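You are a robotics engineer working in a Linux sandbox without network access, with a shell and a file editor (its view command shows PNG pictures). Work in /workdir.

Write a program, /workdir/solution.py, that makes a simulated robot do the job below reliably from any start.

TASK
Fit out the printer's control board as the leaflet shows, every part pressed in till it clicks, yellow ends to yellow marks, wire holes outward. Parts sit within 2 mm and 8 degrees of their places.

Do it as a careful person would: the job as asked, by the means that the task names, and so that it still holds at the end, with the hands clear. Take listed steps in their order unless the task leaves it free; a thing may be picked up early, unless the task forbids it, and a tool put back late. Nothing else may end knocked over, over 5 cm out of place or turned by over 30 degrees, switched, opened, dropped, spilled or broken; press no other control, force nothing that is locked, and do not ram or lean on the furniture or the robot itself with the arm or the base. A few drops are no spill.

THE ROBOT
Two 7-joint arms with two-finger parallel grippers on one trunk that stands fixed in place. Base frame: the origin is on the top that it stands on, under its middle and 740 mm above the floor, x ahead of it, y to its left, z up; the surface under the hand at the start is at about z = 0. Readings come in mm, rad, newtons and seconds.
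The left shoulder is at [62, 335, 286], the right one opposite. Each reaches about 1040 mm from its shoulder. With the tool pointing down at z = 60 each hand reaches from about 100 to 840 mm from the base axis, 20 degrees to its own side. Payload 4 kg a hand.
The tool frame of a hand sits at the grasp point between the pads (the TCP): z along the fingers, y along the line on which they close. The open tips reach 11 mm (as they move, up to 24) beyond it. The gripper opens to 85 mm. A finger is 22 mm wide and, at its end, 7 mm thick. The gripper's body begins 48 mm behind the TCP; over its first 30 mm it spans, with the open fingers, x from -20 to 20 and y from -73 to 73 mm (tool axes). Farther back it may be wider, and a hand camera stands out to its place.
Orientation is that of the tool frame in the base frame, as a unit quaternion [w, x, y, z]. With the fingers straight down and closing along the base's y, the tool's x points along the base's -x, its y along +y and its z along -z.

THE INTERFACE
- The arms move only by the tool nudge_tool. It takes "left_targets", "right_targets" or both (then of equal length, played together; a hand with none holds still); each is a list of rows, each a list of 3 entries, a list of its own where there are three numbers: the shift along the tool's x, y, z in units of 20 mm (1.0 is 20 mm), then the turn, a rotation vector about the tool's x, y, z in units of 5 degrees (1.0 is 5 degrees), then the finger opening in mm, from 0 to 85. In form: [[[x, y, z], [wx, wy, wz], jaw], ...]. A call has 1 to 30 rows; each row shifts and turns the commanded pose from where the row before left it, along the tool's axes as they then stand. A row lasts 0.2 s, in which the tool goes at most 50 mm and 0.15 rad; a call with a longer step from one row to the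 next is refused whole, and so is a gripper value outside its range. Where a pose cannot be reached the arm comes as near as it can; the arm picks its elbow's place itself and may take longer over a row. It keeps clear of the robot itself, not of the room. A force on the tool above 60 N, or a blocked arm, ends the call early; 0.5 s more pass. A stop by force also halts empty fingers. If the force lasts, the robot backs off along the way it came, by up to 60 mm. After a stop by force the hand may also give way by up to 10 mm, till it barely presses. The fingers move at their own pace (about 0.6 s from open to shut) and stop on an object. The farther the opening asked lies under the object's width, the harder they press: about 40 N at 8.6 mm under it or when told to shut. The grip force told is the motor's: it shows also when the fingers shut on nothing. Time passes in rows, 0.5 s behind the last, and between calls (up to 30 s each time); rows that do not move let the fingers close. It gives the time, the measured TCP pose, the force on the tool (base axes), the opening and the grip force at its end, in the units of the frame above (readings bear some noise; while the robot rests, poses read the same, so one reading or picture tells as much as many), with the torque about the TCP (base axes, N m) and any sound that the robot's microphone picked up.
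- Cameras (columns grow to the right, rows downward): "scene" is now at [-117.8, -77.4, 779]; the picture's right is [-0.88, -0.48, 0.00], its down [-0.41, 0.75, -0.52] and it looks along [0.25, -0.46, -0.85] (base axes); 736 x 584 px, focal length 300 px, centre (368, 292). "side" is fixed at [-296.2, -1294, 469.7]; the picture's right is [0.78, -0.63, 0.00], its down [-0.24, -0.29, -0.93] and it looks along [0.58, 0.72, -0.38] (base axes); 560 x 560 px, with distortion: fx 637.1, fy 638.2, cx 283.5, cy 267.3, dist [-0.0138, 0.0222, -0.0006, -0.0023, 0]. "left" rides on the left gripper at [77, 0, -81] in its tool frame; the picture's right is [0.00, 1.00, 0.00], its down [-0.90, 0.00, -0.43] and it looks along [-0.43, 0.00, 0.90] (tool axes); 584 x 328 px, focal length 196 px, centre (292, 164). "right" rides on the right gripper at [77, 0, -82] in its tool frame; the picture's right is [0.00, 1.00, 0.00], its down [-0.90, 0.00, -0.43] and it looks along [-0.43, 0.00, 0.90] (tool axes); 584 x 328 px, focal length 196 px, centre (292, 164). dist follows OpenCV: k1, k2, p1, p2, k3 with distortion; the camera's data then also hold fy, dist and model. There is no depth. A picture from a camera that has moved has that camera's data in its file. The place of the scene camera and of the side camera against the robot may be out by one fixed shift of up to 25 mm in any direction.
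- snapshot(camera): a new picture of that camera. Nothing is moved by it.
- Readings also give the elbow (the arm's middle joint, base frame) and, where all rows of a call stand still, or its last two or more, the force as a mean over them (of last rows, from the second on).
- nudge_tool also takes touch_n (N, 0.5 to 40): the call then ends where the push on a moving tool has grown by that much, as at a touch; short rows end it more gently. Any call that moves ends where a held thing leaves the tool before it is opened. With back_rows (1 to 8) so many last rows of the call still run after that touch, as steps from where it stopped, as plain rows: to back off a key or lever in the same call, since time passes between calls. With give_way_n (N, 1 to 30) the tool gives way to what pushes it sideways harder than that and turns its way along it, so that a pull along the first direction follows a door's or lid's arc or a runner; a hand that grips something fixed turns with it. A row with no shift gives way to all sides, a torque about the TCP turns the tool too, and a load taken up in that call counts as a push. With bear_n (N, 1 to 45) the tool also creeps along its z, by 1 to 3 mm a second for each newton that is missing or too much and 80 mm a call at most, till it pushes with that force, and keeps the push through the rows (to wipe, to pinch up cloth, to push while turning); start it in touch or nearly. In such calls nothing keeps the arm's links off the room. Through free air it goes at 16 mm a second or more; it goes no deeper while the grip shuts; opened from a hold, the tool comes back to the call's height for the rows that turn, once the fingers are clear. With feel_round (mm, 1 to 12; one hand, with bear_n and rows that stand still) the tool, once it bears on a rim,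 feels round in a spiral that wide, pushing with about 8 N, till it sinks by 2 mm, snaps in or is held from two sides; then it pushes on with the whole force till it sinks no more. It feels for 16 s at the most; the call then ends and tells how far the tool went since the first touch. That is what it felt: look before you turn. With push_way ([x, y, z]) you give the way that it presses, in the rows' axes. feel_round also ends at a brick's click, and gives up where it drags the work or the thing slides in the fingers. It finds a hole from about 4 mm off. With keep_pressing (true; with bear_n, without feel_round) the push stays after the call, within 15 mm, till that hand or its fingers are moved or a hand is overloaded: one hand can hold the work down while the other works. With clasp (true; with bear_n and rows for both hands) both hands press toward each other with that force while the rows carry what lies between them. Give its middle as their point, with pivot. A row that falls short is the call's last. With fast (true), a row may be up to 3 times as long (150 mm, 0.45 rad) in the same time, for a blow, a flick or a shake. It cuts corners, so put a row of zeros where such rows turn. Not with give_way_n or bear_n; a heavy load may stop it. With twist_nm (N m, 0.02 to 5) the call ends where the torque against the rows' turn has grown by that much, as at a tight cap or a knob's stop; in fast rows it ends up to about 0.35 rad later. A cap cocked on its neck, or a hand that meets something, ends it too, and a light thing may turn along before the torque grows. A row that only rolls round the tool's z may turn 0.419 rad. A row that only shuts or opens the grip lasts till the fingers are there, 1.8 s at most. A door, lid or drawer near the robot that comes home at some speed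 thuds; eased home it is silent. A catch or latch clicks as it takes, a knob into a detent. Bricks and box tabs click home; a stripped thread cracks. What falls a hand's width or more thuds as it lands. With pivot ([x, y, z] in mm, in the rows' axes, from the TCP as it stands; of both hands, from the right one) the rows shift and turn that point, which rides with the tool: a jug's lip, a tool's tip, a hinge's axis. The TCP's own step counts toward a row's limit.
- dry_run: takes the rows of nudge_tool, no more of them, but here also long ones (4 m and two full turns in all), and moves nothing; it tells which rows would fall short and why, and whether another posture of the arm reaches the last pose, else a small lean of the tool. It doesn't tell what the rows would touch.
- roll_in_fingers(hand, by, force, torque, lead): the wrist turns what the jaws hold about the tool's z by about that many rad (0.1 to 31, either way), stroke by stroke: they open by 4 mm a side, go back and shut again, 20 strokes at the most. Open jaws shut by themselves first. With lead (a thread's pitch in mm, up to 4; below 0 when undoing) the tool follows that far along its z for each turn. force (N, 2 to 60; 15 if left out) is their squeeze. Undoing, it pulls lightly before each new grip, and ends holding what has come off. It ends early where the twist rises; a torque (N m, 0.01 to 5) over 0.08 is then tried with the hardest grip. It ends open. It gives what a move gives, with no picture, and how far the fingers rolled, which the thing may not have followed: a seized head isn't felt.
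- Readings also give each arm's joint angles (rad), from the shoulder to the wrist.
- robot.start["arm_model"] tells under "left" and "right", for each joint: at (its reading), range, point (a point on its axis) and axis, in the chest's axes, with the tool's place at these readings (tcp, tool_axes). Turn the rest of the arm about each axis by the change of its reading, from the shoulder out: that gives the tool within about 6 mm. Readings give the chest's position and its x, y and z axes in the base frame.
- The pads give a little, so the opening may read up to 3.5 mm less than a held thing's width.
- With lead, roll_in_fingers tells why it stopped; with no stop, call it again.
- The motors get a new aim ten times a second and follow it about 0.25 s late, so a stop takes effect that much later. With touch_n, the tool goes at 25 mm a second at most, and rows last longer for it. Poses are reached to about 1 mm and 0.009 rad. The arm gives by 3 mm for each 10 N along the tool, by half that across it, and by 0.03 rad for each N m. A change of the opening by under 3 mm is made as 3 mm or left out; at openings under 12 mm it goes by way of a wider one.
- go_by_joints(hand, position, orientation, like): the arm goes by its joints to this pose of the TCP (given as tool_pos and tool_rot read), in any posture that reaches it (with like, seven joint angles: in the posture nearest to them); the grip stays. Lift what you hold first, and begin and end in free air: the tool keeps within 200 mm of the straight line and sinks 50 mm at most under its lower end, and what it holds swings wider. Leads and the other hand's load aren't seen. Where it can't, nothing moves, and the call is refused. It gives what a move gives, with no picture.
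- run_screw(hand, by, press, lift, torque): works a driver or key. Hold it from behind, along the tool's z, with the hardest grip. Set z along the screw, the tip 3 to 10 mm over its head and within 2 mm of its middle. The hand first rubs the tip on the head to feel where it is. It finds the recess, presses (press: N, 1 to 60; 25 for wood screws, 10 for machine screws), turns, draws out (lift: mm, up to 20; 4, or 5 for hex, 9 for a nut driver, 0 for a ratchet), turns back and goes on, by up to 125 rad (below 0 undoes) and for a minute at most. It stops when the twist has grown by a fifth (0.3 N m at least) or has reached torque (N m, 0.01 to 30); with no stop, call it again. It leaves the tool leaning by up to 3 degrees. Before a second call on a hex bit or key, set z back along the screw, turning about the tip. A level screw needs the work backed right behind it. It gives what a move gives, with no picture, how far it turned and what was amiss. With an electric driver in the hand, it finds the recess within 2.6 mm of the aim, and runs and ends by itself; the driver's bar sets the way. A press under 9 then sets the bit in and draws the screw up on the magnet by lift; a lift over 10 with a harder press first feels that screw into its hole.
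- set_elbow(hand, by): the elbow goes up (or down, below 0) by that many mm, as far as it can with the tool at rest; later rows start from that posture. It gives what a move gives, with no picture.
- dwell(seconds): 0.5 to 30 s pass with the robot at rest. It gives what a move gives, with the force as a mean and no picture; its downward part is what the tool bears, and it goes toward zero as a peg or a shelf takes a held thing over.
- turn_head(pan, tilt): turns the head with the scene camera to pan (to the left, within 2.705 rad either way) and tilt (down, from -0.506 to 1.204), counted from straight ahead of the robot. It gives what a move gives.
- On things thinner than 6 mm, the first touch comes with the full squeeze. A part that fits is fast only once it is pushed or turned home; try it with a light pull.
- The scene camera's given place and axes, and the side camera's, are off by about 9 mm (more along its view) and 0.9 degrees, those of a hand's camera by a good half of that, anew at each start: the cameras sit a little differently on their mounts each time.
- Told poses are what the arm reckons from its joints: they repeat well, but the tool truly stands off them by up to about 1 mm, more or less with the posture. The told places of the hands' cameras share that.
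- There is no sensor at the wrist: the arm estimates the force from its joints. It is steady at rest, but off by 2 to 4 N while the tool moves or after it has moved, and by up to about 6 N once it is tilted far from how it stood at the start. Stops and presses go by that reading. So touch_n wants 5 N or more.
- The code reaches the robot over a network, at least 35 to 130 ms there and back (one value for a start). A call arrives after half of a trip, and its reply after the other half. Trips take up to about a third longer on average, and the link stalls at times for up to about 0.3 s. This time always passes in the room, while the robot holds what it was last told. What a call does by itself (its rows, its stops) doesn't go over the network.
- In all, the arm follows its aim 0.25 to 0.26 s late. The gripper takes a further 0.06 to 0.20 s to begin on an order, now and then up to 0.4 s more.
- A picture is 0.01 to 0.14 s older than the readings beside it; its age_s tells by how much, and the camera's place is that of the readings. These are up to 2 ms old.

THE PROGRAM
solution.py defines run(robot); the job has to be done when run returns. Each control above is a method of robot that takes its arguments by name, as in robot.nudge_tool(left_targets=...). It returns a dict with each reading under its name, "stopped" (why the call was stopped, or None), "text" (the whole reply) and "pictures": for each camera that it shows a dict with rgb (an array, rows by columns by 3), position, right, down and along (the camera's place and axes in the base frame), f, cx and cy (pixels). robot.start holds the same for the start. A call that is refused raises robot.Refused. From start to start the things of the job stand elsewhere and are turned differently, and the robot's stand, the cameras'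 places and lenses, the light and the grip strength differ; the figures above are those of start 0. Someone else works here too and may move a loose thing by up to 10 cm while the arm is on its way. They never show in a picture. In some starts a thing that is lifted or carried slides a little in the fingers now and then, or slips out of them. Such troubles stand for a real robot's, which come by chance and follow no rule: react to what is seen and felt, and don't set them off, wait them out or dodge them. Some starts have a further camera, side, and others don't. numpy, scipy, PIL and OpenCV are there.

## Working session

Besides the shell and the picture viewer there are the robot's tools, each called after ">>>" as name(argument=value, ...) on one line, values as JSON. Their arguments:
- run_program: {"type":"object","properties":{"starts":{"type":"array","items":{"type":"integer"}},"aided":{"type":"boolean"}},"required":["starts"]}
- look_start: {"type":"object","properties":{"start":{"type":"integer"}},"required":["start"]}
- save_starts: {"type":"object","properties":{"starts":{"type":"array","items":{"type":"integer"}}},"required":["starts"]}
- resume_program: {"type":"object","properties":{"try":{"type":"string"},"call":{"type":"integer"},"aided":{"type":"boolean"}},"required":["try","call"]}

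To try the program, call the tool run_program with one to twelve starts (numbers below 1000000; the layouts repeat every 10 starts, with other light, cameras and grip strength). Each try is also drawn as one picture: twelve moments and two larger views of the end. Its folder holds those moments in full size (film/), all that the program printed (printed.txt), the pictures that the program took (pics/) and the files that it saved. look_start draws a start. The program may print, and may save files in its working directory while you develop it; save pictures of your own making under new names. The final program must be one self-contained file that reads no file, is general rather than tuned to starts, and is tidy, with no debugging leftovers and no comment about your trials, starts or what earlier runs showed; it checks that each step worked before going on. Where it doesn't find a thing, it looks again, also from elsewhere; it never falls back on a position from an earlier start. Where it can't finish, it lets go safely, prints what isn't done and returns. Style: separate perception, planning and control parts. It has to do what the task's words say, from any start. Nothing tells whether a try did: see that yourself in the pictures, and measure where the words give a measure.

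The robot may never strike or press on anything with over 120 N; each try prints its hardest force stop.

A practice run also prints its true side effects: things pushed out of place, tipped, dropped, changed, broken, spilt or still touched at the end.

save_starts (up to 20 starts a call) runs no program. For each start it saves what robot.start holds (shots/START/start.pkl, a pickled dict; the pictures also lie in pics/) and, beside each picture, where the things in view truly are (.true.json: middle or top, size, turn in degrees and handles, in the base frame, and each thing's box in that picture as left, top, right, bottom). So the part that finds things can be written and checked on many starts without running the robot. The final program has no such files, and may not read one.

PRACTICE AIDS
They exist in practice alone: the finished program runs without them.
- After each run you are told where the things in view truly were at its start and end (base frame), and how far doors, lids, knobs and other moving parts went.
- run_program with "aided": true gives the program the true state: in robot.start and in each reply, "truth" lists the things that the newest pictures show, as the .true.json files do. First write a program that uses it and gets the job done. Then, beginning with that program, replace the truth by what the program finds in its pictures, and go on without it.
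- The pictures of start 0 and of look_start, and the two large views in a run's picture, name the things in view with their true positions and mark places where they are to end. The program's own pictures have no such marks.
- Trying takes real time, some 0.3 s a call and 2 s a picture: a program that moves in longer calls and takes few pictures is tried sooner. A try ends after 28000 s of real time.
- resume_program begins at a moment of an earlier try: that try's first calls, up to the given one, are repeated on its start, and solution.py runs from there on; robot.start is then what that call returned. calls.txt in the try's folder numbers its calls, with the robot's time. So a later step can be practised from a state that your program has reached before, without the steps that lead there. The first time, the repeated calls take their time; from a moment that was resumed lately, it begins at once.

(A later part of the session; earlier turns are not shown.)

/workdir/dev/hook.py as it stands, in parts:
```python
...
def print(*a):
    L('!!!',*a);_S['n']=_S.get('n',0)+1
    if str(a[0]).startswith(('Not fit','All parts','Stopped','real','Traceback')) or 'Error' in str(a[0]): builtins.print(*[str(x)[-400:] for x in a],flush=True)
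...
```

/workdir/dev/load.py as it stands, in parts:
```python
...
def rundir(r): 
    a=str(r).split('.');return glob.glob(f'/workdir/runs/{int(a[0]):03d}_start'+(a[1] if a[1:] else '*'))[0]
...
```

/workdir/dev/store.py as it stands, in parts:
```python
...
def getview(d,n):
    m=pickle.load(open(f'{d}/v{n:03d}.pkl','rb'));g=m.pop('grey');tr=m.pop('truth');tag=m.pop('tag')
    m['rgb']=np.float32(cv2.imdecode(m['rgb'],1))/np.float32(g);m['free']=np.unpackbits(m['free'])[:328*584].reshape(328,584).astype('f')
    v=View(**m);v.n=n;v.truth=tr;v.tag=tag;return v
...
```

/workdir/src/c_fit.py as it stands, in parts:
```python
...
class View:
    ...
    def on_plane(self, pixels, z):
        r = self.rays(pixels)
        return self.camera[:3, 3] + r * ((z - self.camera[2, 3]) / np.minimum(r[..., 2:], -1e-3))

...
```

View /workdir/pics/m.png

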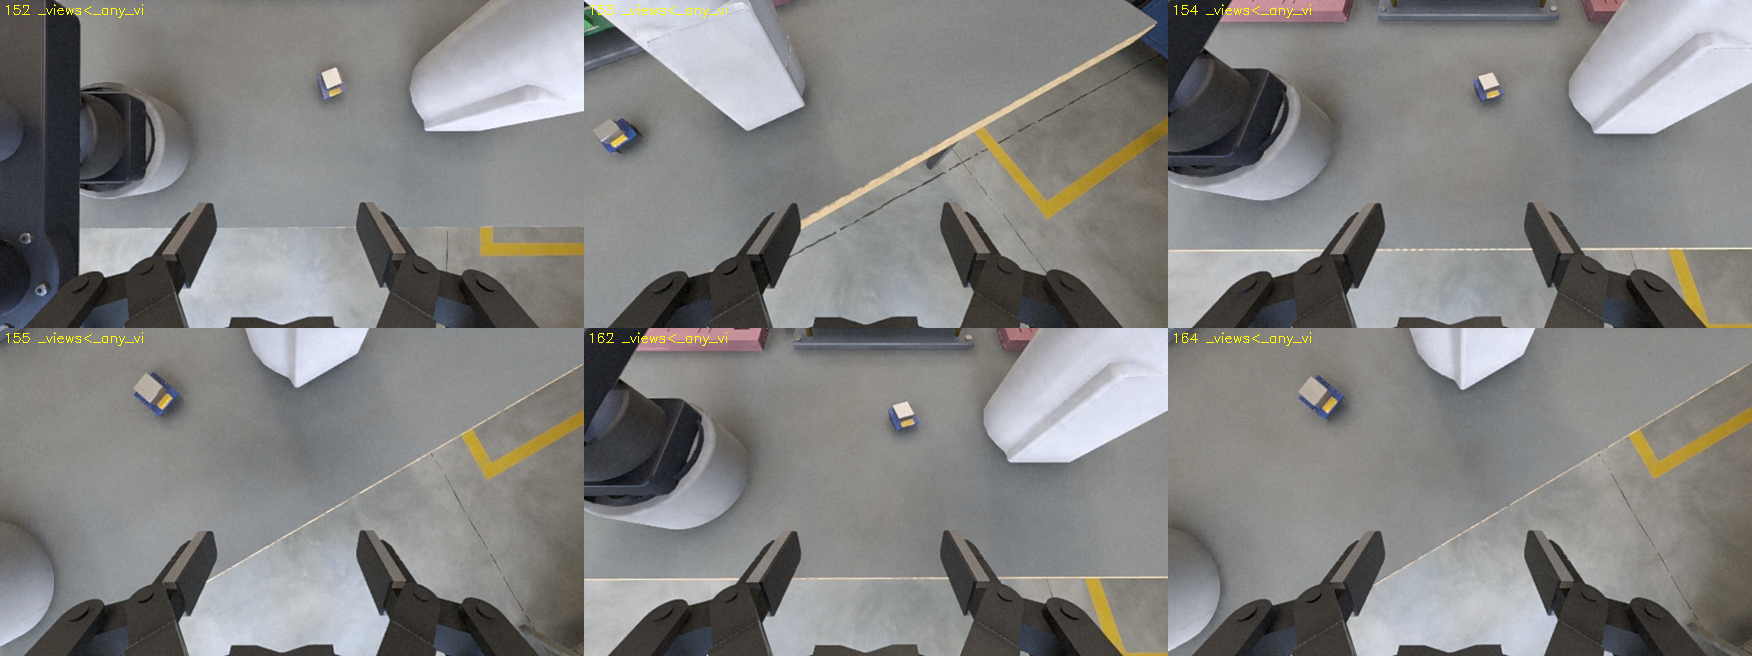

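```bash
cd /workdir && cat > dev/t_col.py <<'E'
from load import *
r=rundir('33.53')
for i,pts in ((152,[(425,130),(410,95),(482,131)]),(153,[(163,130),(220,104),(215,75)]),(154,[(426,133),(401,95),(487,133)]),(155,[(297,59),(262,32),(347,30)]),(162,[(425,133)]),(164,[(295,61)])):
    v=getview(r,i)
    print(i,v.camera[:3,3],[v.on_plane(np.array(p,float),0).round(0).tolist() for p in pts])
E
dev/py dev/t_col.py; sed -n 1,200p src/e_things.py
```

```text
152 [ -22.82 -158.16  210.05] [[14.0, -300.0, 0.0], [52.0, -285.0, 0.0], [13.0, -361.0, 0.0]]
153 [-129.13 -361.52  169.27] [[15.0, -300.0, 0.0], [15.0, -360.0, 0.0], [53.0, -370.0, 0.0]]
154 [ -78.74 -168.66  169.17] [[14.0, -300.0, 0.0], [59.0, -285.0, 0.0], [14.0, -360.0, 0.0]]
155 [ -60.83 -253.08  164.55] [[14.0, -301.0, 0.0], [48.0, -287.0, 0.0], [14.0, -350.0, 0.0]]
162 [ -78.24 -170.17  169.77] [[15.0, -301.0, 0.0]]
164 [ -59.35 -254.87  164.26] [[14.0, -301.0, 0.0]]


# ======================================================================================
# Perception: the parts
# ======================================================================================

HUE_LIMITS = (12, 36, 70, 175, 246, 325)
RED, ORANGE, YELLOW, GREEN, BLUE, PURPLE, WHITE = range(7)
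USUAL_HUES = {
    STEPPER: [(0, 15, 8, 0, 62, 12, 3), (0, 6, 3, 0, 13, 75, 3)],
    EXTRUDER: [(1, 36, 56, 0, 0, 6, 1), (0, 12, 10, 0, 2, 73, 3)],
    FUSE_20: [(0, 3, 92, 0, 0, 0, 5)], FUSE_15: [(0, 0, 0, 0, 90, 0, 10)], FUSE_10: [(88, 2, 0, 0, 0, 0, 10)],
    RELAY: [(0, 1, 1, 0, 1, 0, 97)], RADIO: [(0, 5, 15, 0, 42, 1, 37), (0, 10, 10, 0, 70, 1, 9)],
    NARROW: [(0, 0, 0, 97, 0, 0, 3)], WIDE: [(2, 96, 0, 0, 0, 0, 2)], BRIDGE: [(2, 97, 0, 0, 0, 0, 1)],
}
HUE_MATERIALS = {RED: 'red orange', ORANGE: 'orange gold yellow pins', YELLOW: 'yellow gold pins', GREEN: 'green',
                 BLUE: 'blue navy purple metal', PURPLE: 'purple', WHITE: 'white metal gold any'}
LONGEST_SMALL_PART = 75.0
GOOD_READING, FAIR_READING = 0.5, 0.3


@dataclass
class Blob:
    """A coloured patch in a view: its pixels, the box round it on the bench and its share of each hue."""
    view: View
    pixels: np.ndarray
    pose: np.ndarray
    size: np.ndarray
    hues: np.ndarray
    whole: bool

    @property
    def distance(self):
        """From the camera; a blob that is cut off counts as a far one."""
        return np.linalg.norm((self.view.camera - self.pose)[:3, 3]) + 500 * (not self.whole)

    def share_in(self, mask):
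        return mask[self.pixels[:, 1], self.pixels[:, 0]].mean()

    def likeness(self, kind):
        """From 0 to 1."""
        if (kind is BRIDGE) != (self.size[1] > LONGEST_SMALL_PART) and (self.whole or kind is not BRIDGE):
            return 0.0
        return max(np.sqrt(self.hues * usual / 100).sum() for usual in USUAL_HUES[kind])


def hue_classes(view, bare):
    """For each pixel its hue; -1 for grey and for the holders' pink."""
    soft = smooth(view.rgb, 0.6)
    angle = cv2.cvtColor(soft, cv2.COLOR_RGB2HSV)[..., 0]
    hue = np.digitize(angle, HUE_LIMITS) % 6
    hue[(angle > 312) & (angle < 354) & (soft[..., 0] < 2.5 * soft[..., 1])] = -1
    top = fill_in(soft, bare + np.float32(1e-4), 10).mean(-1)
    white = soft.min(-1) > 1.3 * np.maximum(top, 0.75)
    return np.where(colourfulness(soft) > 0.27, hue, np.where(white, WHITE, -1))


def foreign_hues(view, hue, shape, board):
    """Mask of the pixels whose hue nothing has that belongs to the board there."""
    ids, table = draw(view, np.r_[0, 0, view.rgb.shape[1::-1]], [(PLATE, board), (shape, board)])
    materials, margin = table[ids, 2], int(2 * view.f / np.linalg.norm((view.camera - board)[:3, 3]) + 1.5)
    foreign = np.zeros(hue.shape, bool)
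    for own, names in HUE_MATERIALS.items():
        foreign |= (hue == own) & ~grown(np.isin(materials, [MATERIAL[name] for name in names.split()]), margin)
    return opened(foreign, 3)


def paper(view, white):
    """Mask of the white areas that are too large for a part."""
    labels, _ = ndimage.label(opened(white, 3))
    large = [label for label in np.flatnonzero(np.bincount(labels.ravel()) > 60)[1:]
             if np.ptp(view.on_plane(np.argwhere(labels == label)[:, ::-1], 9), axis=0).max() > 55]
    return ndimage.binary_propagation(np.isin(labels, large), mask=white)


def find_blobs(view, bare, holders, shape, board, read, strays):
    """Patches of the size of a part that lie amid the bare top and the holders; with `strays` also on the board.

    `read` masks the parts that are known already, so that one which touches them shows by itself.
    """
    hue = hue_classes(view, bare)
    hue[paper(view, (hue == WHITE) & (view.free > 0) & ~cover(view, [apply(board, shape.outline)], 3))] = -1
    on_holder = cover(view, [apply(at, HOLDER.outline) for at in holders], 3)
    on_board = cover(view, apply(board, np.vstack([shape.corners, PLATE.corners[1:]])), 3)
    hue[on_holder & (hue == RED) & (view.rgb[..., 0] < np.maximum(2.5 * view.rgb[..., 1], 0.7))] = -1
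    hue[grown(on_board, 3) & (hue == GREEN) & (view.rgb[..., 1] - view.rgb[..., 2] < 0.4)] = -1
    usable = (view.free > 0) & ~read & (~on_board | (strays and foreign_hues(view, hue, shape, board)))
    coloured = opened((hue >= 0) & usable, 2)
    fans = grown(opened(hue == ORANGE, 4), int(17 * view.f / view.camera[2, 3])) & (view.rgb.max(-1) < 0.5) & usable
    ground = bare | on_holder | on_board | cover(view, apply(board, PLATE.corners))
    cut = grown(np.pad(view.free[1:-1, 1:-1], 1) == 0, 1)
    count, labels, stats, _ = cv2.connectedComponentsWithStats(grown(coloured | fans, 1).astype(np.uint8))
    blobs, view = [], replace(view, free=view.free * ~read)
    for label in range(1, count):
        x, y, w, h, _ = stats[label]
        window = np.array([max(x - 12, 0), max(y - 12, 0), x + w + 12, y + h + 12])
        patch = crop(labels, window) == label
        pixels = np.argwhere(patch & crop(coloured, window))[:, ::-1] + window[:2]
        ring = grown(patch, 10) & ~grown(patch, 4) & (crop(view.free, window) > 0)
        if len(pixels) < 12:
            continue
        z = 9 + (BOARD_HEIGHT + 3) * (on_board[pixels[:, 1], pixels[:, 0]].mean() > 0.6)
        (x, y), size, angle = cv2.minAreaRect(view.on_plane(pixels, z)[:, :2].astype(np.float32))
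        hues = np.bincount(hue[pixels[:, 1], pixels[:, 0]], minlength=7) / len(pixels)
        longest, open_share = 260 if hues[ORANGE] > 0.7 else LONGEST_SMALL_PART, 0.55 if hues[WHITE] > 0.7 else 0.1
        if min(size) > 3.5 and 9 < max(size) < longest and crop(ground, window)[ring].sum() > open_share * ring.sum():
            blobs.append(Blob(view, pixels, shift(x, y, z) @ turn(EZ, angle + 90 * (size[0] > size[1])), np.sort(size), hues,
                              not cut[pixels[:, 1], pixels[:, 0]].any()))
    return blobs


def crossing(blobs):
    """Where the lines of sight to the blobs meet, kept near the bench top."""
    matrix, vector = np.diag([1e-4, 1e-4, 0.03]), np.diag([1e-4, 1e-4, 0.03]) @ blobs[0].pose[:3, 3]
    for blob in blobs:
        eye = blob.view.camera[:3, 3]
        way = unit(blob.pose[:3, 3] - eye)
        across = (np.eye(3) - np.outer(way, way)) * (1 if blob.whole else 0.05)
        matrix, vector = matrix + across, vector + across @ eye
    return np.linalg.solve(matrix, vector)


class Patch:
    """A window of a view round a part, with how much better each material suits a pixel than what lies behind.

    The scenery is a list of (shape, pose); where it stands in front of the part, pixels are left out.
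    The core is a list of convex outlines that the part is expected to fill.
    """

    def __init__(self, view, outline, scenery=(), core=()):
        view = with_ground(view, outline, core)
        self.view, self.window, self.scenery = view, view.window(outline, 5), scenery
        image, free = crop(view.rgb, self.window), crop(view.free, self.window)
        if scenery:
            behind = Comparison(view, self.window, scenery, true_colours=True)
            depth = apply(inverse(view.camera), outline.mean(0))[2]
            free[grown(behind.nearness(len(scenery) - 1) > 1 / (depth - 13), 1)] = 0
            ground = behind.drawn
        else:
            ground = fill_in(image, crop(view.ground, self.window) * free + np.float32(1e-6), 3)

        def misfit(expected):
            return np.log1p(((image - expected) ** 2).sum(-1) / 0.3 ** 2) * free
        self.empty = misfit(ground)
        gains = np.array([self.empty - misfit(nearest_shade(image, m, view.dim)) - 0.1 for m in MATERIAL.values()], np.float32)
        gains[MATERIAL['any']] = gains[1:].max(0) / 2
        self.gains = np.pad(gains, ((0, 0), (1, 1), (1, 1)))

    def scores(self, shape, at, offsets):
        """How well the shape suits the window at a pose, moved by each of the offsets."""
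        ids, table = draw(self.view, self.window, [(shape, at)])
        rows, columns = np.nonzero(ids)
        du, dv = np.rint(self.view.project(at[:3, 3] + offsets) - self.view.project(at[:3, 3])).astype(int).T[..., None]
        h, w = self.gains.shape[1:]
        return self.gains[table[ids[rows, columns], 2].astype(int), (rows + dv + 1).clip(0, h - 1), (columns + du + 1).clip(0, w - 1)].sum(1)


@dataclass
class Reading:
    """A part's kind and pose as read from views, the share of the picture's misfit that it explains, and its cost."""
    kind: Kind
    pose: np.ndarray
    explained: float
    cost: float


def with_ground(view, outline, core):
    """A copy of the view with a mask of the pixels that may show what lies behind a part."""
    soft, window, filled = smooth(view.rgb, 0.6), view.window(outline, 16), cover(view, core, 2)
    pink = (soft[..., 0] > soft[..., 2]) & (soft[..., 2] > soft[..., 1]) & (soft[..., 0] < 2.5 * soft[..., 1])
    usual = np.median(np.r_[crop(soft, window)[crop((view.free > 0) & ~filled, window)].mean(-1), 1])
    odd = ((colourfulness(soft) > 0.27) & ~pink) | (soft.min(-1) > 1.35 * max(usual, 0.75))
    margin = int(3 * view.f / np.linalg.norm(view.camera[:3, 3] - outline.mean(0)) + view.blur)
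    return replace(view, ground=np.float32(~grown(opened(odd, 2), margin) & ~filled), free=view.free.copy())


def box_round(shape, at, margin):
    return apply(at, shape.outline + margin * (2 * CORNER_BITS - 1))


def same_pose(kind, a, b, mm=5, degrees=25):
    gaps = [apart(a @ shift(kind.middle), b @ turn(EZ, half) @ shift(kind.middle)) for half in (0, 180)[:1 + kind.reversible]]
    return any(gap[0] < mm and gap[1] < degrees for gap in gaps)


def about_middle(kind, at, mm, degrees):
    return held_near(at, mm, degrees, kind.middle)


def read_part(kind, at, patches, softens, prior, shape=None):
    views, windows, scenery = [p.view for p in patches], [p.window for p in patches], patches[0].scenery
    at, _, seen = fit_pose(shape or kind.shape, at, views, softens, prior, scenery, windows, true_colours=True)
    cost = sum(c.cost() + (p.empty * (1 - c.trust)).sum() * 0.3 for c, p in zip(seen, patches))
    own = [grown(c.nearness(len(scenery)) > 0, 1) * c.trust for c in seen]
    left = sum((np.log1p(c.error / 0.3 ** 2) * weight).sum() for c, weight in zip(seen, own))
    before = sum((p.empty * weight).sum() for p, weight in zip(patches, own))
    return Reading(kind, at, 1 - (left + 5) / (before + 5), cost)


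def resting(kind, at, levels, degrees=9):
```

```bash
cd /workdir && grep -n "STOP" runs/033_start60/log.txt | grep -v "touch" | cut -c1-260; grep -n '!!!' runs/033_start*/log.txt | cut -c1-170
```

```text
runs/033_start50/log.txt:961:!!! RADIO: the radio module did not click in
runs/033_start50/log.txt:1033:!!! RADIO: the radio module did not click in
runs/033_start50/log.txt:1538:!!! All parts are fitted.
runs/033_start50/log.txt:1539:!!! real 2 troubles 2292s cpu 299s sim 1906s views 216 calls 1063 mem 398
runs/033_start51/log.txt:355:!!! Z1: the stepper driver did not click in
runs/033_start51/log.txt:1467:!!! All parts are fitted.
runs/033_start51/log.txt:1468:!!! real 1 troubles 2210s cpu 293s sim 1807s views 203 calls 1018 mem 424
runs/033_start52/log.txt:150:!!! E: the extruder driver did not click in
runs/033_start52/log.txt:281:!!! Z2: the right hand lost its part
runs/033_start52/log.txt:1066:!!! RELAY: the relay did not click in
runs/033_start52/log.txt:1768:!!! All parts are fitted.
runs/033_start52/log.txt:1769:!!! real 3 troubles 2637s cpu 336s sim 2289s views 253 calls 1266 mem 378
runs/033_start53/log.txt:469:!!! X: the right hand lost its part
runs/033_start53/log.txt:566:!!! X: the right hand lost its part
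runs/033_start53/log.txt:1042:!!! RELAY: the right hand lost its part
runs/033_start53/log.txt:2102:!!! RELAY: the fingers closed beside the unread part
runs/033_start53/log.txt:2108:!!! Not fitted: RELAY (relay), RADIO (radio module), FAN (narrow terminal block), HOT END (narrow terminal block), BED (wide terminal block)
runs/033_start53/log.txt:2109:!!! Traceback (most recent call last):
runs/033_start53/log.txt:2120:!!! real 5 troubles 3340s cpu 396s sim 3382s views 445 calls 1762 mem 348
runs/033_start54/log.txt:189:!!! Z2: the stepper driver no longer lies as it was seen
runs/033_start54/log.txt:1461:!!! All parts are fitted.
runs/033_start54/log.txt:1462:!!! real 1 troubles 2379s cpu 351s sim 1885s views 198 calls 1009 mem 482
runs/033_start55/log.txt:305:!!! Z1: the right hand found no way to [ 210. -530.   89.]
runs/033_start55/log.txt:1543:!!! All parts are fitted.
runs/033_start55/log.txt:1544:!!! real 1 troubles 2403s cpu 284s sim 1990s views 217 calls 1073 mem 382
runs/033_start56/log.txt:1054:!!! RELAY: the relay did not click in
runs/033_start56/log.txt:1830:!!! All parts are fitted.
runs/033_start56/log.txt:1831:!!! real 1 troubles 2859s cpu 407s sim 2585s views 279 calls 1319 mem 376
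runs/033_start57/log.txt:735:!!! 15A: the fingers did not close rightly on the 15 A fuse
runs/033_start57/log.txt:1480:!!! All parts are fitted.
runs/033_start57/log.txt:1481:!!! real 1 troubles 2253s cpu 296s sim 1958s views 205 calls 1028 mem 398
runs/033_start58/log.txt:1074:!!! RADIO: the radio module did not click in
runs/033_start58/log.txt:1564:!!! All parts are fitted.
runs/033_start58/log.txt:1565:!!! real 1 troubles 2440s cpu 308s sim 2192s views 204 calls 1115 mem 385
runs/033_start60/log.txt:109:!!! X: the fingers did not close rightly on the stepper driver
runs/033_start60/log.txt:446:!!! Z2: the right hand lost its part
runs/033_start60/log.txt:577:!!! Z2: the right hand lost its part
runs/033_start60/log.txt:715:!!! E: the right hand lost its part
runs/033_start60/log.txt:1143:!!! RADIO: the radio module no longer lies as it was seen
runs/033_start60/log.txt:1209:!!! RADIO: the radio module did not click in
runs/033_start60/log.txt:1261:!!! RADIO: the right hand lost its part
runs/033_start60/log.txt:1580:!!! FAN: the right hand lost its part
runs/033_start60/log.txt:1769:!!! All parts are fitted.
runs/033_start60/log.txt:1770:!!! real 8 troubles 2743s cpu 353s sim 2238s views 266 calls 1261 mem 384
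runs/033_start69/log.txt:110:!!! E: the extruder driver no longer lies as it was seen
runs/033_start69/log.txt:354:!!! Z1: the right hand lost its part
runs/033_start69/log.txt:1644:!!! All parts are fitted.
runs/033_start69/log.txt:1645:!!! real 2 troubles 2723s cpu 364s sim 2192s views 221 calls 1152 mem 404
runs/033_start79/log.txt:480:!!! Y: the right hand lost its part
runs/033_start79/log.txt:1616:!!! All parts are fitted.
runs/033_start79/log.txt:1617:!!! real 1 troubles 2754s cpu 375s sim 2235s views 221 calls 1138 mem 420
```

```bash
cd /workdir && sed -n 120,440p src/f_plan.py
```

```text
        rot, points, axes = np.tile(np.eye(3), (len(q), 1, 1)), [np.tile(self.points[0], (len(q), 1))], []
        for i, k in enumerate(self._cross):
            axes.append(rot @ self.axes[i])
            rot = rot @ (np.eye(3) + np.sin(q[:, i, None, None]) * k + (1 - np.cos(q[:, i, None, None])) * (k @ k))
            points.append(points[-1] + rot @ (self.points[i + 1] - self.points[i]))
        tools = np.tile(np.eye(4), (len(q), 1, 1))
        tools[:, :3, :3], tools[:, :3, 3] = rot @ self.tool, points[-1]
        return np.stack(points, 1), np.stack(axes, 1), tools

    def refine(self, q, goal, rounds=3):
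        """Nearby postures that reach the goal, and which of them do."""
        q = np.atleast_2d(q)
        for i in range(rounds + 1):
            points, axes, tools = self.forward(q)
            spin = goal[..., :3, :3] @ np.swapaxes(tools[:, :3, :3], 1, 2)
            miss = np.c_[(goal[..., :3, 3] - points[:, 7]) / 300, Rotation.from_matrix(spin).as_rotvec()]
            if i < rounds:
                j = np.concatenate([np.cross(axes, points[:, 7:] - points[:, :7]) / 300, axes], 2)
                q = q + (j @ np.linalg.solve(np.swapaxes(j, 1, 2) @ j + 1e-4 * np.eye(6), miss[..., None]))[..., 0]
        return q, np.abs(miss).max(1) < 0.004

    def give(self, q):
        """The matrix that takes a force on the tool to how far the springy joints let it move."""
        points, axes, _ = self.forward(q)
        levers = np.cross(axes[0, :6], points[0, 7] - points[0, :6])
        return 0.45e-6 * levers.T @ levers + 0.05 * np.eye(3)

    def slack(self, q):
        """Distance of each posture from the nearest joint limit, or from a stretched elbow."""
        return np.minimum(np.minimum(q - self.limits[:, 0], self.limits[:, 1] - q).min(-1), q[..., 3] - 0.2)

    def wrist_slack(self, tools):
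        """How far the wrist stays inside its range of distances from the shoulder."""
        d = np.linalg.norm(tools[..., :3, 3] - self.wrist * tools[..., :3, 2] - self.shoulder, axis=-1)
        return np.minimum(d - 264, self.upper + self.fore - 12 - d)

    def in_range(self, points):
        return np.abs(np.linalg.norm(points[:, :2] - self.shoulder[:2], axis=1) - 410) < 290

    def postures(self, goal):
        """Elbow-up postures for a tool pose."""
        if self.wrist_slack(goal) < 0:
            return np.zeros((0, 7))
        line = goal[:3, 3] - self.wrist * goal[:3, 2] - self.shoulder
        d, n = np.linalg.norm(line), unit(line)
        up = unit(EZ - n[2] * n)
        along = (self.upper ** 2 - self.fore ** 2 + d * d) / (2 * d)
        elbow = along * n + np.sqrt(self.upper ** 2 - along ** 2) * (
            np.cos(self.SWIVELS)[:, None] * up + np.sin(self.SWIVELS)[:, None] * np.cross(n, up))
        upper, fore = elbow / self.upper, (line - elbow) / self.fore
        hinge = np.cross(upper, fore)
        hinge /= np.linalg.norm(hinge, axis=1, keepdims=True)
        shoulder, forearm = (np.stack([np.cross(hinge, z), hinge, z], 2) for z in (upper, fore))
        wrist = np.swapaxes(forearm, 1, 2) @ goal[:3, :3] @ self.tool.T

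        def zyz(m, s):
            return np.c_[np.arctan2(s * m[:, 1, 2], s * m[:, 0, 2]), s * np.arccos(np.clip(m[:, 2, 2], -1, 1)),
                         np.arctan2(s * m[:, 2, 1], -s * m[:, 2, 0])]
        bend = np.arccos((upper * fore).sum(1))
        q = np.vstack([np.c_[zyz(shoulder, a), bend, zyz(wrist, b)] for a in (1, -1) for b in (1, -1)])
        q = q * self.axes.sum(1)
        q = q[(self.slack(q) > 0) & (np.abs(q[:, 2]) < 2.0)]
        if len(q):
            q, reached = self.refine(q, goal)
            q = q[reached & (self.slack(q) > 0.05)]
        return q

    def split(self, start, goal):
        """Postures on the straight way in joint space, between which the tool strays little."""
        q = np.linspace(start, goal, 9)
        at = self.forward(q)[0][:, 7]
        stray = np.linalg.norm(at - np.linspace(at[0], at[-1], 9), axis=1).max()
        if stray < 110 and at[:, 2].min() > at[[0, -1], 2].min() - 25 and np.abs(goal - start).max() < 2.6:
            return [goal]
        via = max(q[[4, 3, 5]], key=lambda posture: min(self.bend(posture), 0.2))
        return self.split(start, via) + self.split(via, goal)

    @staticmethod
    def bend(q):
        """How far shoulder and wrist are from straight, where a pose no longer tells the posture."""
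        return np.minimum(np.abs(q[..., 1]), np.abs(q[..., 5]))

    def link_balls(self, points):
        """Upper arm and forearm as balls, for a stack of joint points."""
        balls = [np.c_[points[:, a] + s * (points[:, b] - points[:, a]), np.full(len(points), r)]
                 for a, b, s, r in [(1, 3, s, 54) for s in (.25, .42, .6, .8)] + [(1, 3, 1, 66)]
                 + [(3, 5, s, 50) for s in (.2, .4, .6, .8)] + [(3, 5, 1, 58)]]
        return np.stack(balls, 1)


class Motion:
    """Ways for one arm past the furniture, the things on the bench, the robot's body and the other arm."""

    random = np.random.default_rng(0)
    BEHIND = Solids.block((-900, -5, 0), (-40, 5, 1500)) + Solids.block((-900, -1500, 0), (-420, 1500, 1500))
    HIGHEST_TOOL = 720

    def __init__(self, chain, furniture, clutter, other_arm, gap, load=None):
        self.chain, self.furniture, self.clutter, self.other = chain, furniture + self.BEHIND, clutter, other_arm
        hand = hand_balls(gap)
        tips = np.array([(x, s * (gap / 2 + 3.5), tip_reach(gap) - back, 8)
                         for x in (-6, 6) for s in (-1, 1) for back in (4, 16, 30)])
        self.hand = np.vstack([hand[hand[:, 3] > 7], tips] + ([] if load is None else [load]))

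    def arm_room(self, q):
        """Least gap of the upper arm and forearm to anything."""
        points, _, tools = self.chain.forward(q)
        links = self.chain.link_balls(points)
        hand = placed(self.hand[self.hand[:, 2] > -250], tools)
        return np.min([self.furniture.clearance(links).min(1), (links[..., 2] - links[..., 3]).min(1) - 50,
                       ball_gaps(links, self.other), ball_gaps(links[:, 6:], self.chain.column),
                       ball_gaps(hand, links[:, :3])], axis=0)

    def hand_room(self, tools, low=False):
        """Least gap of the hand; unless it works `low`, it has to stay above all that lies on the bench."""
        hand = placed(self.hand, np.asarray(tools))
        height = (hand[..., 2] - hand[..., 3]).min(1)
        below = np.minimum(height, self.clutter.clearance(hand).min(1)) if low else height - CLUTTER_TOP
        return np.min([self.furniture.clearance(hand).min(1), ball_gaps(hand, self.other),
                       ball_gaps(hand, self.chain.column), below], axis=0)

    def room(self, q):
        tools = self.chain.forward(q)[2]
        return np.min([self.arm_room(q), self.hand_room(tools), self.HIGHEST_TOOL - tools[:, 2, 3]], axis=0)

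    def awkward(self, q, margin=0):
        """How awkward each posture is; infinite if it leaves the arm less room than the margin."""
        room = self.arm_room(q) if len(q) else np.zeros(0)
        return (np.where(room > margin, 1 - room / 40, np.inf) + 10 * np.maximum(0, 0.3 - self.chain.slack(q))
                + 3 * np.maximum(0, 0.3 - self.chain.bend(q)) + 3 * np.maximum(0, np.abs(q[:, 4]) - 1.7))

    def awkwardness(self, goal, margin=10):
        """Of the best posture for a pose; infinite if there is none."""
        return self.awkward(self.chain.postures(goal), margin).min(initial=np.inf)

    def ranked(self, goal, q_now):
        """Postures for a pose, the best first."""
        q = self.chain.postures(goal)
        if not len(q):
            return q
        cost = self.awkward(q, 10) + np.abs(q - q_now) @ (0.25, 0.25, 0.25, 0.25, 0.25, 0.25, 0.06) - self.chain.forward(q)[0][:, 3, 2] / 80
        return q[np.argsort(cost)[:np.isfinite(cost).sum()]]

    def follow(self, q, tools):
        """The posture at the end of a list of tool poses, or None where the arm can't keep up."""
        out, least = [q], min(0.03, self.chain.slack(q) - 0.03)
        for tool in tools:
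            q, reached = self.chain.refine(q, tool)
            if not reached[0] or self.chain.slack(q)[0] < least or np.abs(q[0] - out[-1]).max() > 0.6:
                return None
            out.append(q[0])
        room = self.arm_room(np.array(out))
        return out[-1] if room.min() > min(3, room[0] - 8) else None

    def line_free(self, a, b, margin=10):
        """Whether the hand can go straight from a to b, never much nearer to things than at its ends."""
        tools = np.array([a] + straight(a, b, 8))
        room = self.hand_room(tools, low=True)
        away = 2.5 * np.arange(len(tools))
        need = np.minimum(margin, np.minimum(room[0] - 1.5 + away, room[-1] - 1.5 + away[::-1]))
        return bool((room >= need).all())

    def way_out(self, tool, q):
        """A pose above the clutter that the hand reaches in a straight line, with its posture."""
        if self.hand_room([tool])[0] > 18:
            return tool, q
        ways = [EZ, unit(EZ - tool[:3, 2]), -tool[:3, 2]]
        ways += [unit(EZ + slope * turn(EZ, a)[:3, 0]) for slope in (0.5, 1.5) for a in range(0, 360, 45)]
        lengths = np.arange(10, 190, 10)
        for need in (22, 12):
            for way in ways:
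                ends = np.array([shift(way * length) @ tool for length in lengths])
                free = ends[self.hand_room(ends) > need]
                if len(free) and self.line_free(tool, free[0]):
                    end = self.follow(q, straight(tool, free[0]))
                    if end is not None:
                        return free[0], end
        return None

    def plan(self, tool, q, goal):
        """Legs from here to the goal: ('line', pose) or ('swing', postures). None if there is no way."""
        mm, degrees = apart(tool, goal)
        if mm < 280 and degrees < 50 and self.line_free(tool, goal):
            end = self.follow(q, straight(tool, goal))
            if end is not None and (self.chain.slack(end) > 0.15 or mm + degrees < 40):
                return [('line', goal)]
        leave = self.way_out(tool, q)
        for posture in self.ranked(goal, q)[:6] if leave else ():
            arrive = self.way_out(goal, posture)
            route = arrive and self.route(leave[1], arrive[1])
            if route:
                return [('line', leave[0])] * (leave[0] is not tool) + [('swing', route), ('line', goal)]
        return None

    def _open(self, a, b, needs):
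        """Whether the straight way between two postures is free; less room is asked near its given ends."""
        q = np.linspace(a, b, int(np.abs(b - a).max() / 0.06) + 2)
        need = np.min([room + 60 * np.abs(q - end).max(1) for end, room in needs] + [np.full(len(q), 25)], axis=0)
        return bool((self.room(q[::4]) >= need[::4]).all() and (self.room(q) >= need).all())

    def _detours(self, start, goal):
        """Postures to try on the way: first with the hand farther out and higher, then ever wider at random."""
        for out, share in itertools.product((1, 2, 3, 4), (0.5, 0.05, 0.95)):
            q = start + share * (goal - start)
            yield q - np.array([0, 0.1, 0, 0.15, 0, 0, 0]) * out
            yield q - np.array([0.2 * np.sign(q[0]), 0.05, 0.25 * q[2], 0.15, 0, 0, 0]) * out
        for spread in np.linspace(0.15, 1.3, 150):
            yield start + self.random.uniform(0, 1) * (goal - start) + self.random.normal(0, spread, 7)

    def route(self, start, goal):
        """Postures from start to goal with free straight ways between them, or None."""
        needs = [(q, min(room, 25) - 8) for q, room in zip((start, goal), self.room(np.array([start, goal])))]
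        if self._open(start, goal, needs):
            return [goal]
        trees = [[[start]], [[goal]]]
        for q in self._detours(start, goal):
            q = np.clip(q, self.chain.limits[:, 0] + 0.1, self.chain.limits[:, 1] - 0.1)
            if self.chain.slack(q) < 0.05 or self.chain.bend(q) < 0.12 or self.room(q)[0] < 28:
                continue
            links = []
            for tree in trees:
                nearest = sorted(tree, key=lambda branch: np.abs(branch[-1] - q).sum())[:2]
                parent = next((branch for branch in nearest if self._open(branch[-1], q, needs)), None)
                if parent:
                    tree.append(parent + [q])
                    links.append(parent)
            if len(links) == 2:
                return self._shortened(links[0] + [q] + links[1][::-1], needs)[1:]
        return None

    def _shortened(self, route, needs):
        for i in range(len(route) - 2, 0, -1):
            if self._open(route[i - 1], route[i + 1], needs):
                del route[i]
        return route


class Carriage:
    """Ways for a hand that holds a part: low and over the open bench, where the part is not lost if it slips."""

    ROOM, FLOOR, OPEN = 20.0, 18.0, 110.0

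    def __init__(self, motion, board):
        self.motion, self.chain, self.plate = motion, motion.chain, Solids.of(PLATE, board)
        self.posts = np.vstack([self.chain.column[:1], motion.other[motion.other[:, 2] < 30]])

    def _room(self, tools):
        hand = placed(self.motion.hand, tools)
        return np.minimum(self.motion.hand_room(tools, low=True), (hand[..., 2] - hand[..., 3]).min(1) - self.FLOOR)

    def _needs(self, tools):
        """The room asked for along a way; less near its ends, which are given."""
        way, (first, last) = way_along(tools[:, :3, 3]), self._room(tools[[0, -1]]) - 2
        return np.minimum(self.ROOM, np.minimum(first + 0.3 * way, last + 0.3 * (way[-1] - way)))

    def _course(self, q):
        """The tool's place and the joints' angles on one scale."""
        return np.c_[self.chain.forward(q)[2][:, :3, 3], 110 * q]

    def _terms(self, q, needs):
        """For each posture, what should change evenly along the way and what should be small."""
        tools = self.chain.forward(q)[2]
        under = np.c_[tools[:, :2, 3], np.full(len(q), 10), np.zeros(len(q))]
        edges = np.minimum(self.motion.furniture.clearance(under, self.OPEN), under[:, 0] - XS[0] - 20)
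        lacks = np.c_[0.6 * (self.OPEN - edges), 0.5 * (60 - ball_gaps(under[:, None], self.posts)), 0.4 * (25 - self.plate.clearance(under)),
                      5 * (needs - self._room(tools)), 3 * (30 - self.motion.arm_room(q)), 250 * (0.3 - self.chain.slack(q))]
        return self._course(q), np.c_[0.4 * tools[:, 2, 3], np.maximum(lacks, 0)]

    def _shortfall(self, q):
        """By how much the hand lacks room, at the worst, where it goes straight from posture to posture."""
        tools = self.chain.forward(q)[2]
        tools = np.array([tools[0]] + through(tools, 8))
        return (self._needs(tools) - self._room(tools)).max()

    def _relaxed(self, q, warily):
        """The postures between the first and the last one, moved to where the terms are least; `warily`, by free ways only."""
        count, damping = len(q), 300.0
        needs = self._needs(self.chain.forward(q)[2])
        steps = np.kron(np.diff(np.eye(count), axis=0), np.eye(10))

        def misfit(even, small):
            return np.r_[steps @ even.ravel(), small.ravel()]
        left = misfit(*self._terms(q, needs))
        for _ in range(10):
            probes = (q[:, None] + 0.004 * np.r_[np.zeros((1, 7)), np.eye(7)]).reshape(-1, 7)
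            even, small = (block_diag(*np.swapaxes(t[:, 1:] - t[:, :1], 1, 2) / 0.004)[:, 7:-7]
                           for t in (terms.reshape(count, 8, -1) for terms in self._terms(probes, np.repeat(needs, 8))))
            slope = np.vstack([steps @ even, small])
            for _ in range(6):
                step = np.linalg.solve(slope.T @ slope + damping * np.eye(slope.shape[1]), -slope.T @ left)
                tried = q + np.pad(step, 7).reshape(-1, 7)
                new = misfit(*self._terms(tried, needs))
                if new @ new < left @ left and not (warily and self._shortfall(tried) > max(self._shortfall(q), 6)):
                    q, left, damping = tried, new, damping / 2
                    break
                damping *= 5
            else:
                break
        return q

    def _spread(self, postures):
        """Postures evenly along the way through the given ones."""
        q = np.vstack([np.linspace(a, b, 20) for a, b in zip(postures, postures[1:])])
        way = way_along(self._course(q))
        shares = np.linspace(0, way[-1], int(np.clip(way[-1] / 35, 6, 30)))
        return np.array([np.interp(shares, way, joint) for joint in q.T]).T

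    def ways(self, tool, q, goal):
        """Stacks of postures that lead to the goal, the shortest first."""
        motion, routes = self.motion, []
        leave = motion.way_out(tool, q)
        for posture in motion.ranked(goal, q)[:12] if leave else ():
            if len(routes) < 3 and all(np.abs(posture - other[-1]).max() > 1.3 for other in routes):
                arrive = motion.way_out(goal, posture)
                route = arrive and motion.route(leave[1], arrive[1])
                routes += [self._spread([q, leave[1], *route, posture])] if route else []
        routes.sort(key=lambda route: way_along(self._course(route))[-1] + 150 * motion.awkward(route[-1:])[0])
        for warily, route in itertools.product((False, True), routes):
            route = self._relaxed(self._spread(self._relaxed(route, warily)), warily)
            if self._shortfall(route) < 8 and motion.arm_room(route).min() > min(motion.arm_room(q)[0], 10) - 8:
                yield route
```

```bash
cd /workdir && grep -n -i "60 N\|force\|hardest" runs/033_start60/log.txt runs/033_start60/printed.txt runs/033_start60/calls.txt 2>/dev/null | cut -c1-300 | head; ls runs/033_start60 | grep -v pkl | head; W=200 dev/lg 33.55 280 330
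```

```text
runs/033_start60/log.txt:833:    #624 1160 nu3 r [ 375.8 -694.3   26. ] F [0.1 0.5 0.6] g 19.2    grip<_take
runs/033_start60/log.txt:862:    ELBOW plan 657 was 660 now 660 tool 0.0
runs/033_start60/log.txt:946:    #701 1260 nu4 r [ 241.4 -445.5   63.2] F [ 0.5  0.5 13.3] g 19.2 {'bear_n': 15.0}   press<press
runs/033_start60/log.txt:1039:    #760 1360 nu2 r [-134.8 -369.7  108.7] F [ 1.  -1.1 -2.2] g 85.3    _views<_any_views
runs/033_start60/log.txt:1234:    #904 1660 nu12 r [  51.1 -571.    84.2] F [ 0.6  0.7 -0.5] g 15.9    _carry<_c
runs/033_start60/log.txt:1259:    #918 1683 nu4 r [ 248.8 -552.6   71.8] F [-0.2 -0.6 -0.9] g 5.1 {'bear_n': 18.0, 'feel_round': 2.5} stopped in row 4 (right hand): the force on the tool passed its limit at 60 N (the readings are from after the stop); the commanded pose is now the measured one {'the
runs/033_start60/log.txt:1500:    #1085 1960 nu1 r [ 235.3 -459.3   87.4] F [ 2.8 -1.6 -2.7] g 34.0    draw_back<_release
calls.txt
film
film.png
log.txt
pics
printed.txt
solution.py
 view 45 _confirm<_take
 CONF d034_conf 45 [0. -0.3 -0.] 0.2deg expl 0.36 TRUE stepper driver d[0.3 0.3 0.1] yaw-90.0 tilt98
 #201 408 nu3 r [90.4 -620.4 28.1] F [-1.3 -0.6 0.] g 11.1 grip<_take
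 #202 410 nu5 r [89.9 -620.9 74.] F [-1.6 0.3 -0.7] g 11.1 _lift<_take
 #204 414 nu10 r [38.2 -616. 79.4] F [-1.6 -2.1 1.7] g 11.1 _carry<_c
 ELBOW plan 593 was 589 now 589 tool 0.0
 #205 416 nu11 r [-19.3 -621.7 90.3] F [1.1 -2. -0.6] g 11.1 _carry<_c
 ELBOW plan 490 was 460 now 460 tool 0.0
 CARRY True 110mm 98deg 0.7s [-2.8, 1.2, -0.6, 1.7, -0.3, 1.3, 2.5]
 view 46 _read_hold<_check_hold
 HAND d035_hand 46 [-0.6 0. -0.4 -0. -1.3 0.] expl 0.79 0.2s TRUE stepper driver d[0. -0.4 0.1] yaw-91.0 tilt1
 CARRY False 247mm 1deg 0.0s [-2.8, 1.2, -0.6, 1.7, -0.3, 1.3, 2.5]
 NOWAY d036_way 0.0s
 #208 421 nu10 r [45. -615.8 71.4] F [-1.9 -1.4 0.5] g 10.8 _carry<_c
 ELBOW plan 581 was 596 now 596 tool 0.0
 #209 424 nu9 r [89.9 -619.6 53.1] F [-3.9 -0.7 0.5] g 10.8 _carry<_c
 ELBOW plan 610 was 621 now 621 tool 0.0
 CARRY True 116mm 98deg 1.0s [-0.9, 0.6, 0.1, 2.2, 0.6, 0.7, 0.5]
 view 47 _read_hold<_lay_down
 HAND d037_hand 47 [-0.1 0. 0.2 0. 0.8 -0.] expl 0.65 0.2s TRUE stepper driver d[-0.2 0.3 -0.2] yaw-90.0 tilt98
 #211 426 nu9 r [90.4 -619.8 28.1] F [-1.5 -1.1 4.4] g 10.8 t10 feel_along<_lower
 #213 430 nu5 r [107. -620.8 58.5] F [-2.1 -1.2 -0.7] g 22.7 draw_back<_release
 view 48 _confirm<_lay_down
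 CONF d038_conf 48 [0. -0.3 0.] 1.3deg expl 0.74 TRUE stepper driver d[0. -0.4 0.1] yaw-90.0 tilt98
!!! Z1: the right hand found no way to [210. -530. 89.]
 #218 438 go r [224.4 -677.8 173.7] F [-1.9 -0.3 0.9] g 84.8 _g<swing
 #219 441 go r [193.3 -510.2 112.8] F [-1.5 -2. -0.7] g 84.8 _g<swing
 #220 443 go r [142.8 -420.7 107.4] F [-3.4 -2.3 -0.2] g 84.8 _g<swing
 BOARD 49 [0. 0.2 -0.3 0.2 -0.1 -0.1] 0.2s
 BOARD 50 [0.1 -0. -0. 0. -0.1 -0.1] 0.2s
 #226 454 go r [-13.5 -432.9 107.] F [-1. -3.3 -0.3] g 84.8 _g<swing
 BOARD 51 [0.2 -0.1 0. -0. -0. -0.] 0.2s
 REC d039_rec [49, 50, 51] lean [140.9 -420.9 15.2] up [0. -1. -0.2] [('stepper ', 0.62, 3782), ('stepper ', 0.59, 3968), ('stepper ', 0.54, 4103)] 11.1s TRUE stepper driver d[0.1 -0.1 -0.2] yaw41.0 t
 MOVE d040_plan Z1 stepper driver [140.9 -420.9 15.2] left h0 tilt 16>16 cost 11.9 [1.9 3.4] [284. -312.9] 1.4s pad [-9.8 0. 26.1]
 #230 472 go r [170. -741.4 380.2] F [0.3 -0.8 0.9] g 84.8 _g<swing
 #232 476 go l [528. 667.3 503.] F [0. 0.8 0.5] g 85.3 _g<swing
 #233 479 go l [725.3 300.2 668.] F [-1.2 -0.5 -0.6] g 85.3 _g<swing
 #234 482 go l [691.3 -126.5 481.1] F [-2.6 0.6 -0.3] g 85.3 _g<swing
```

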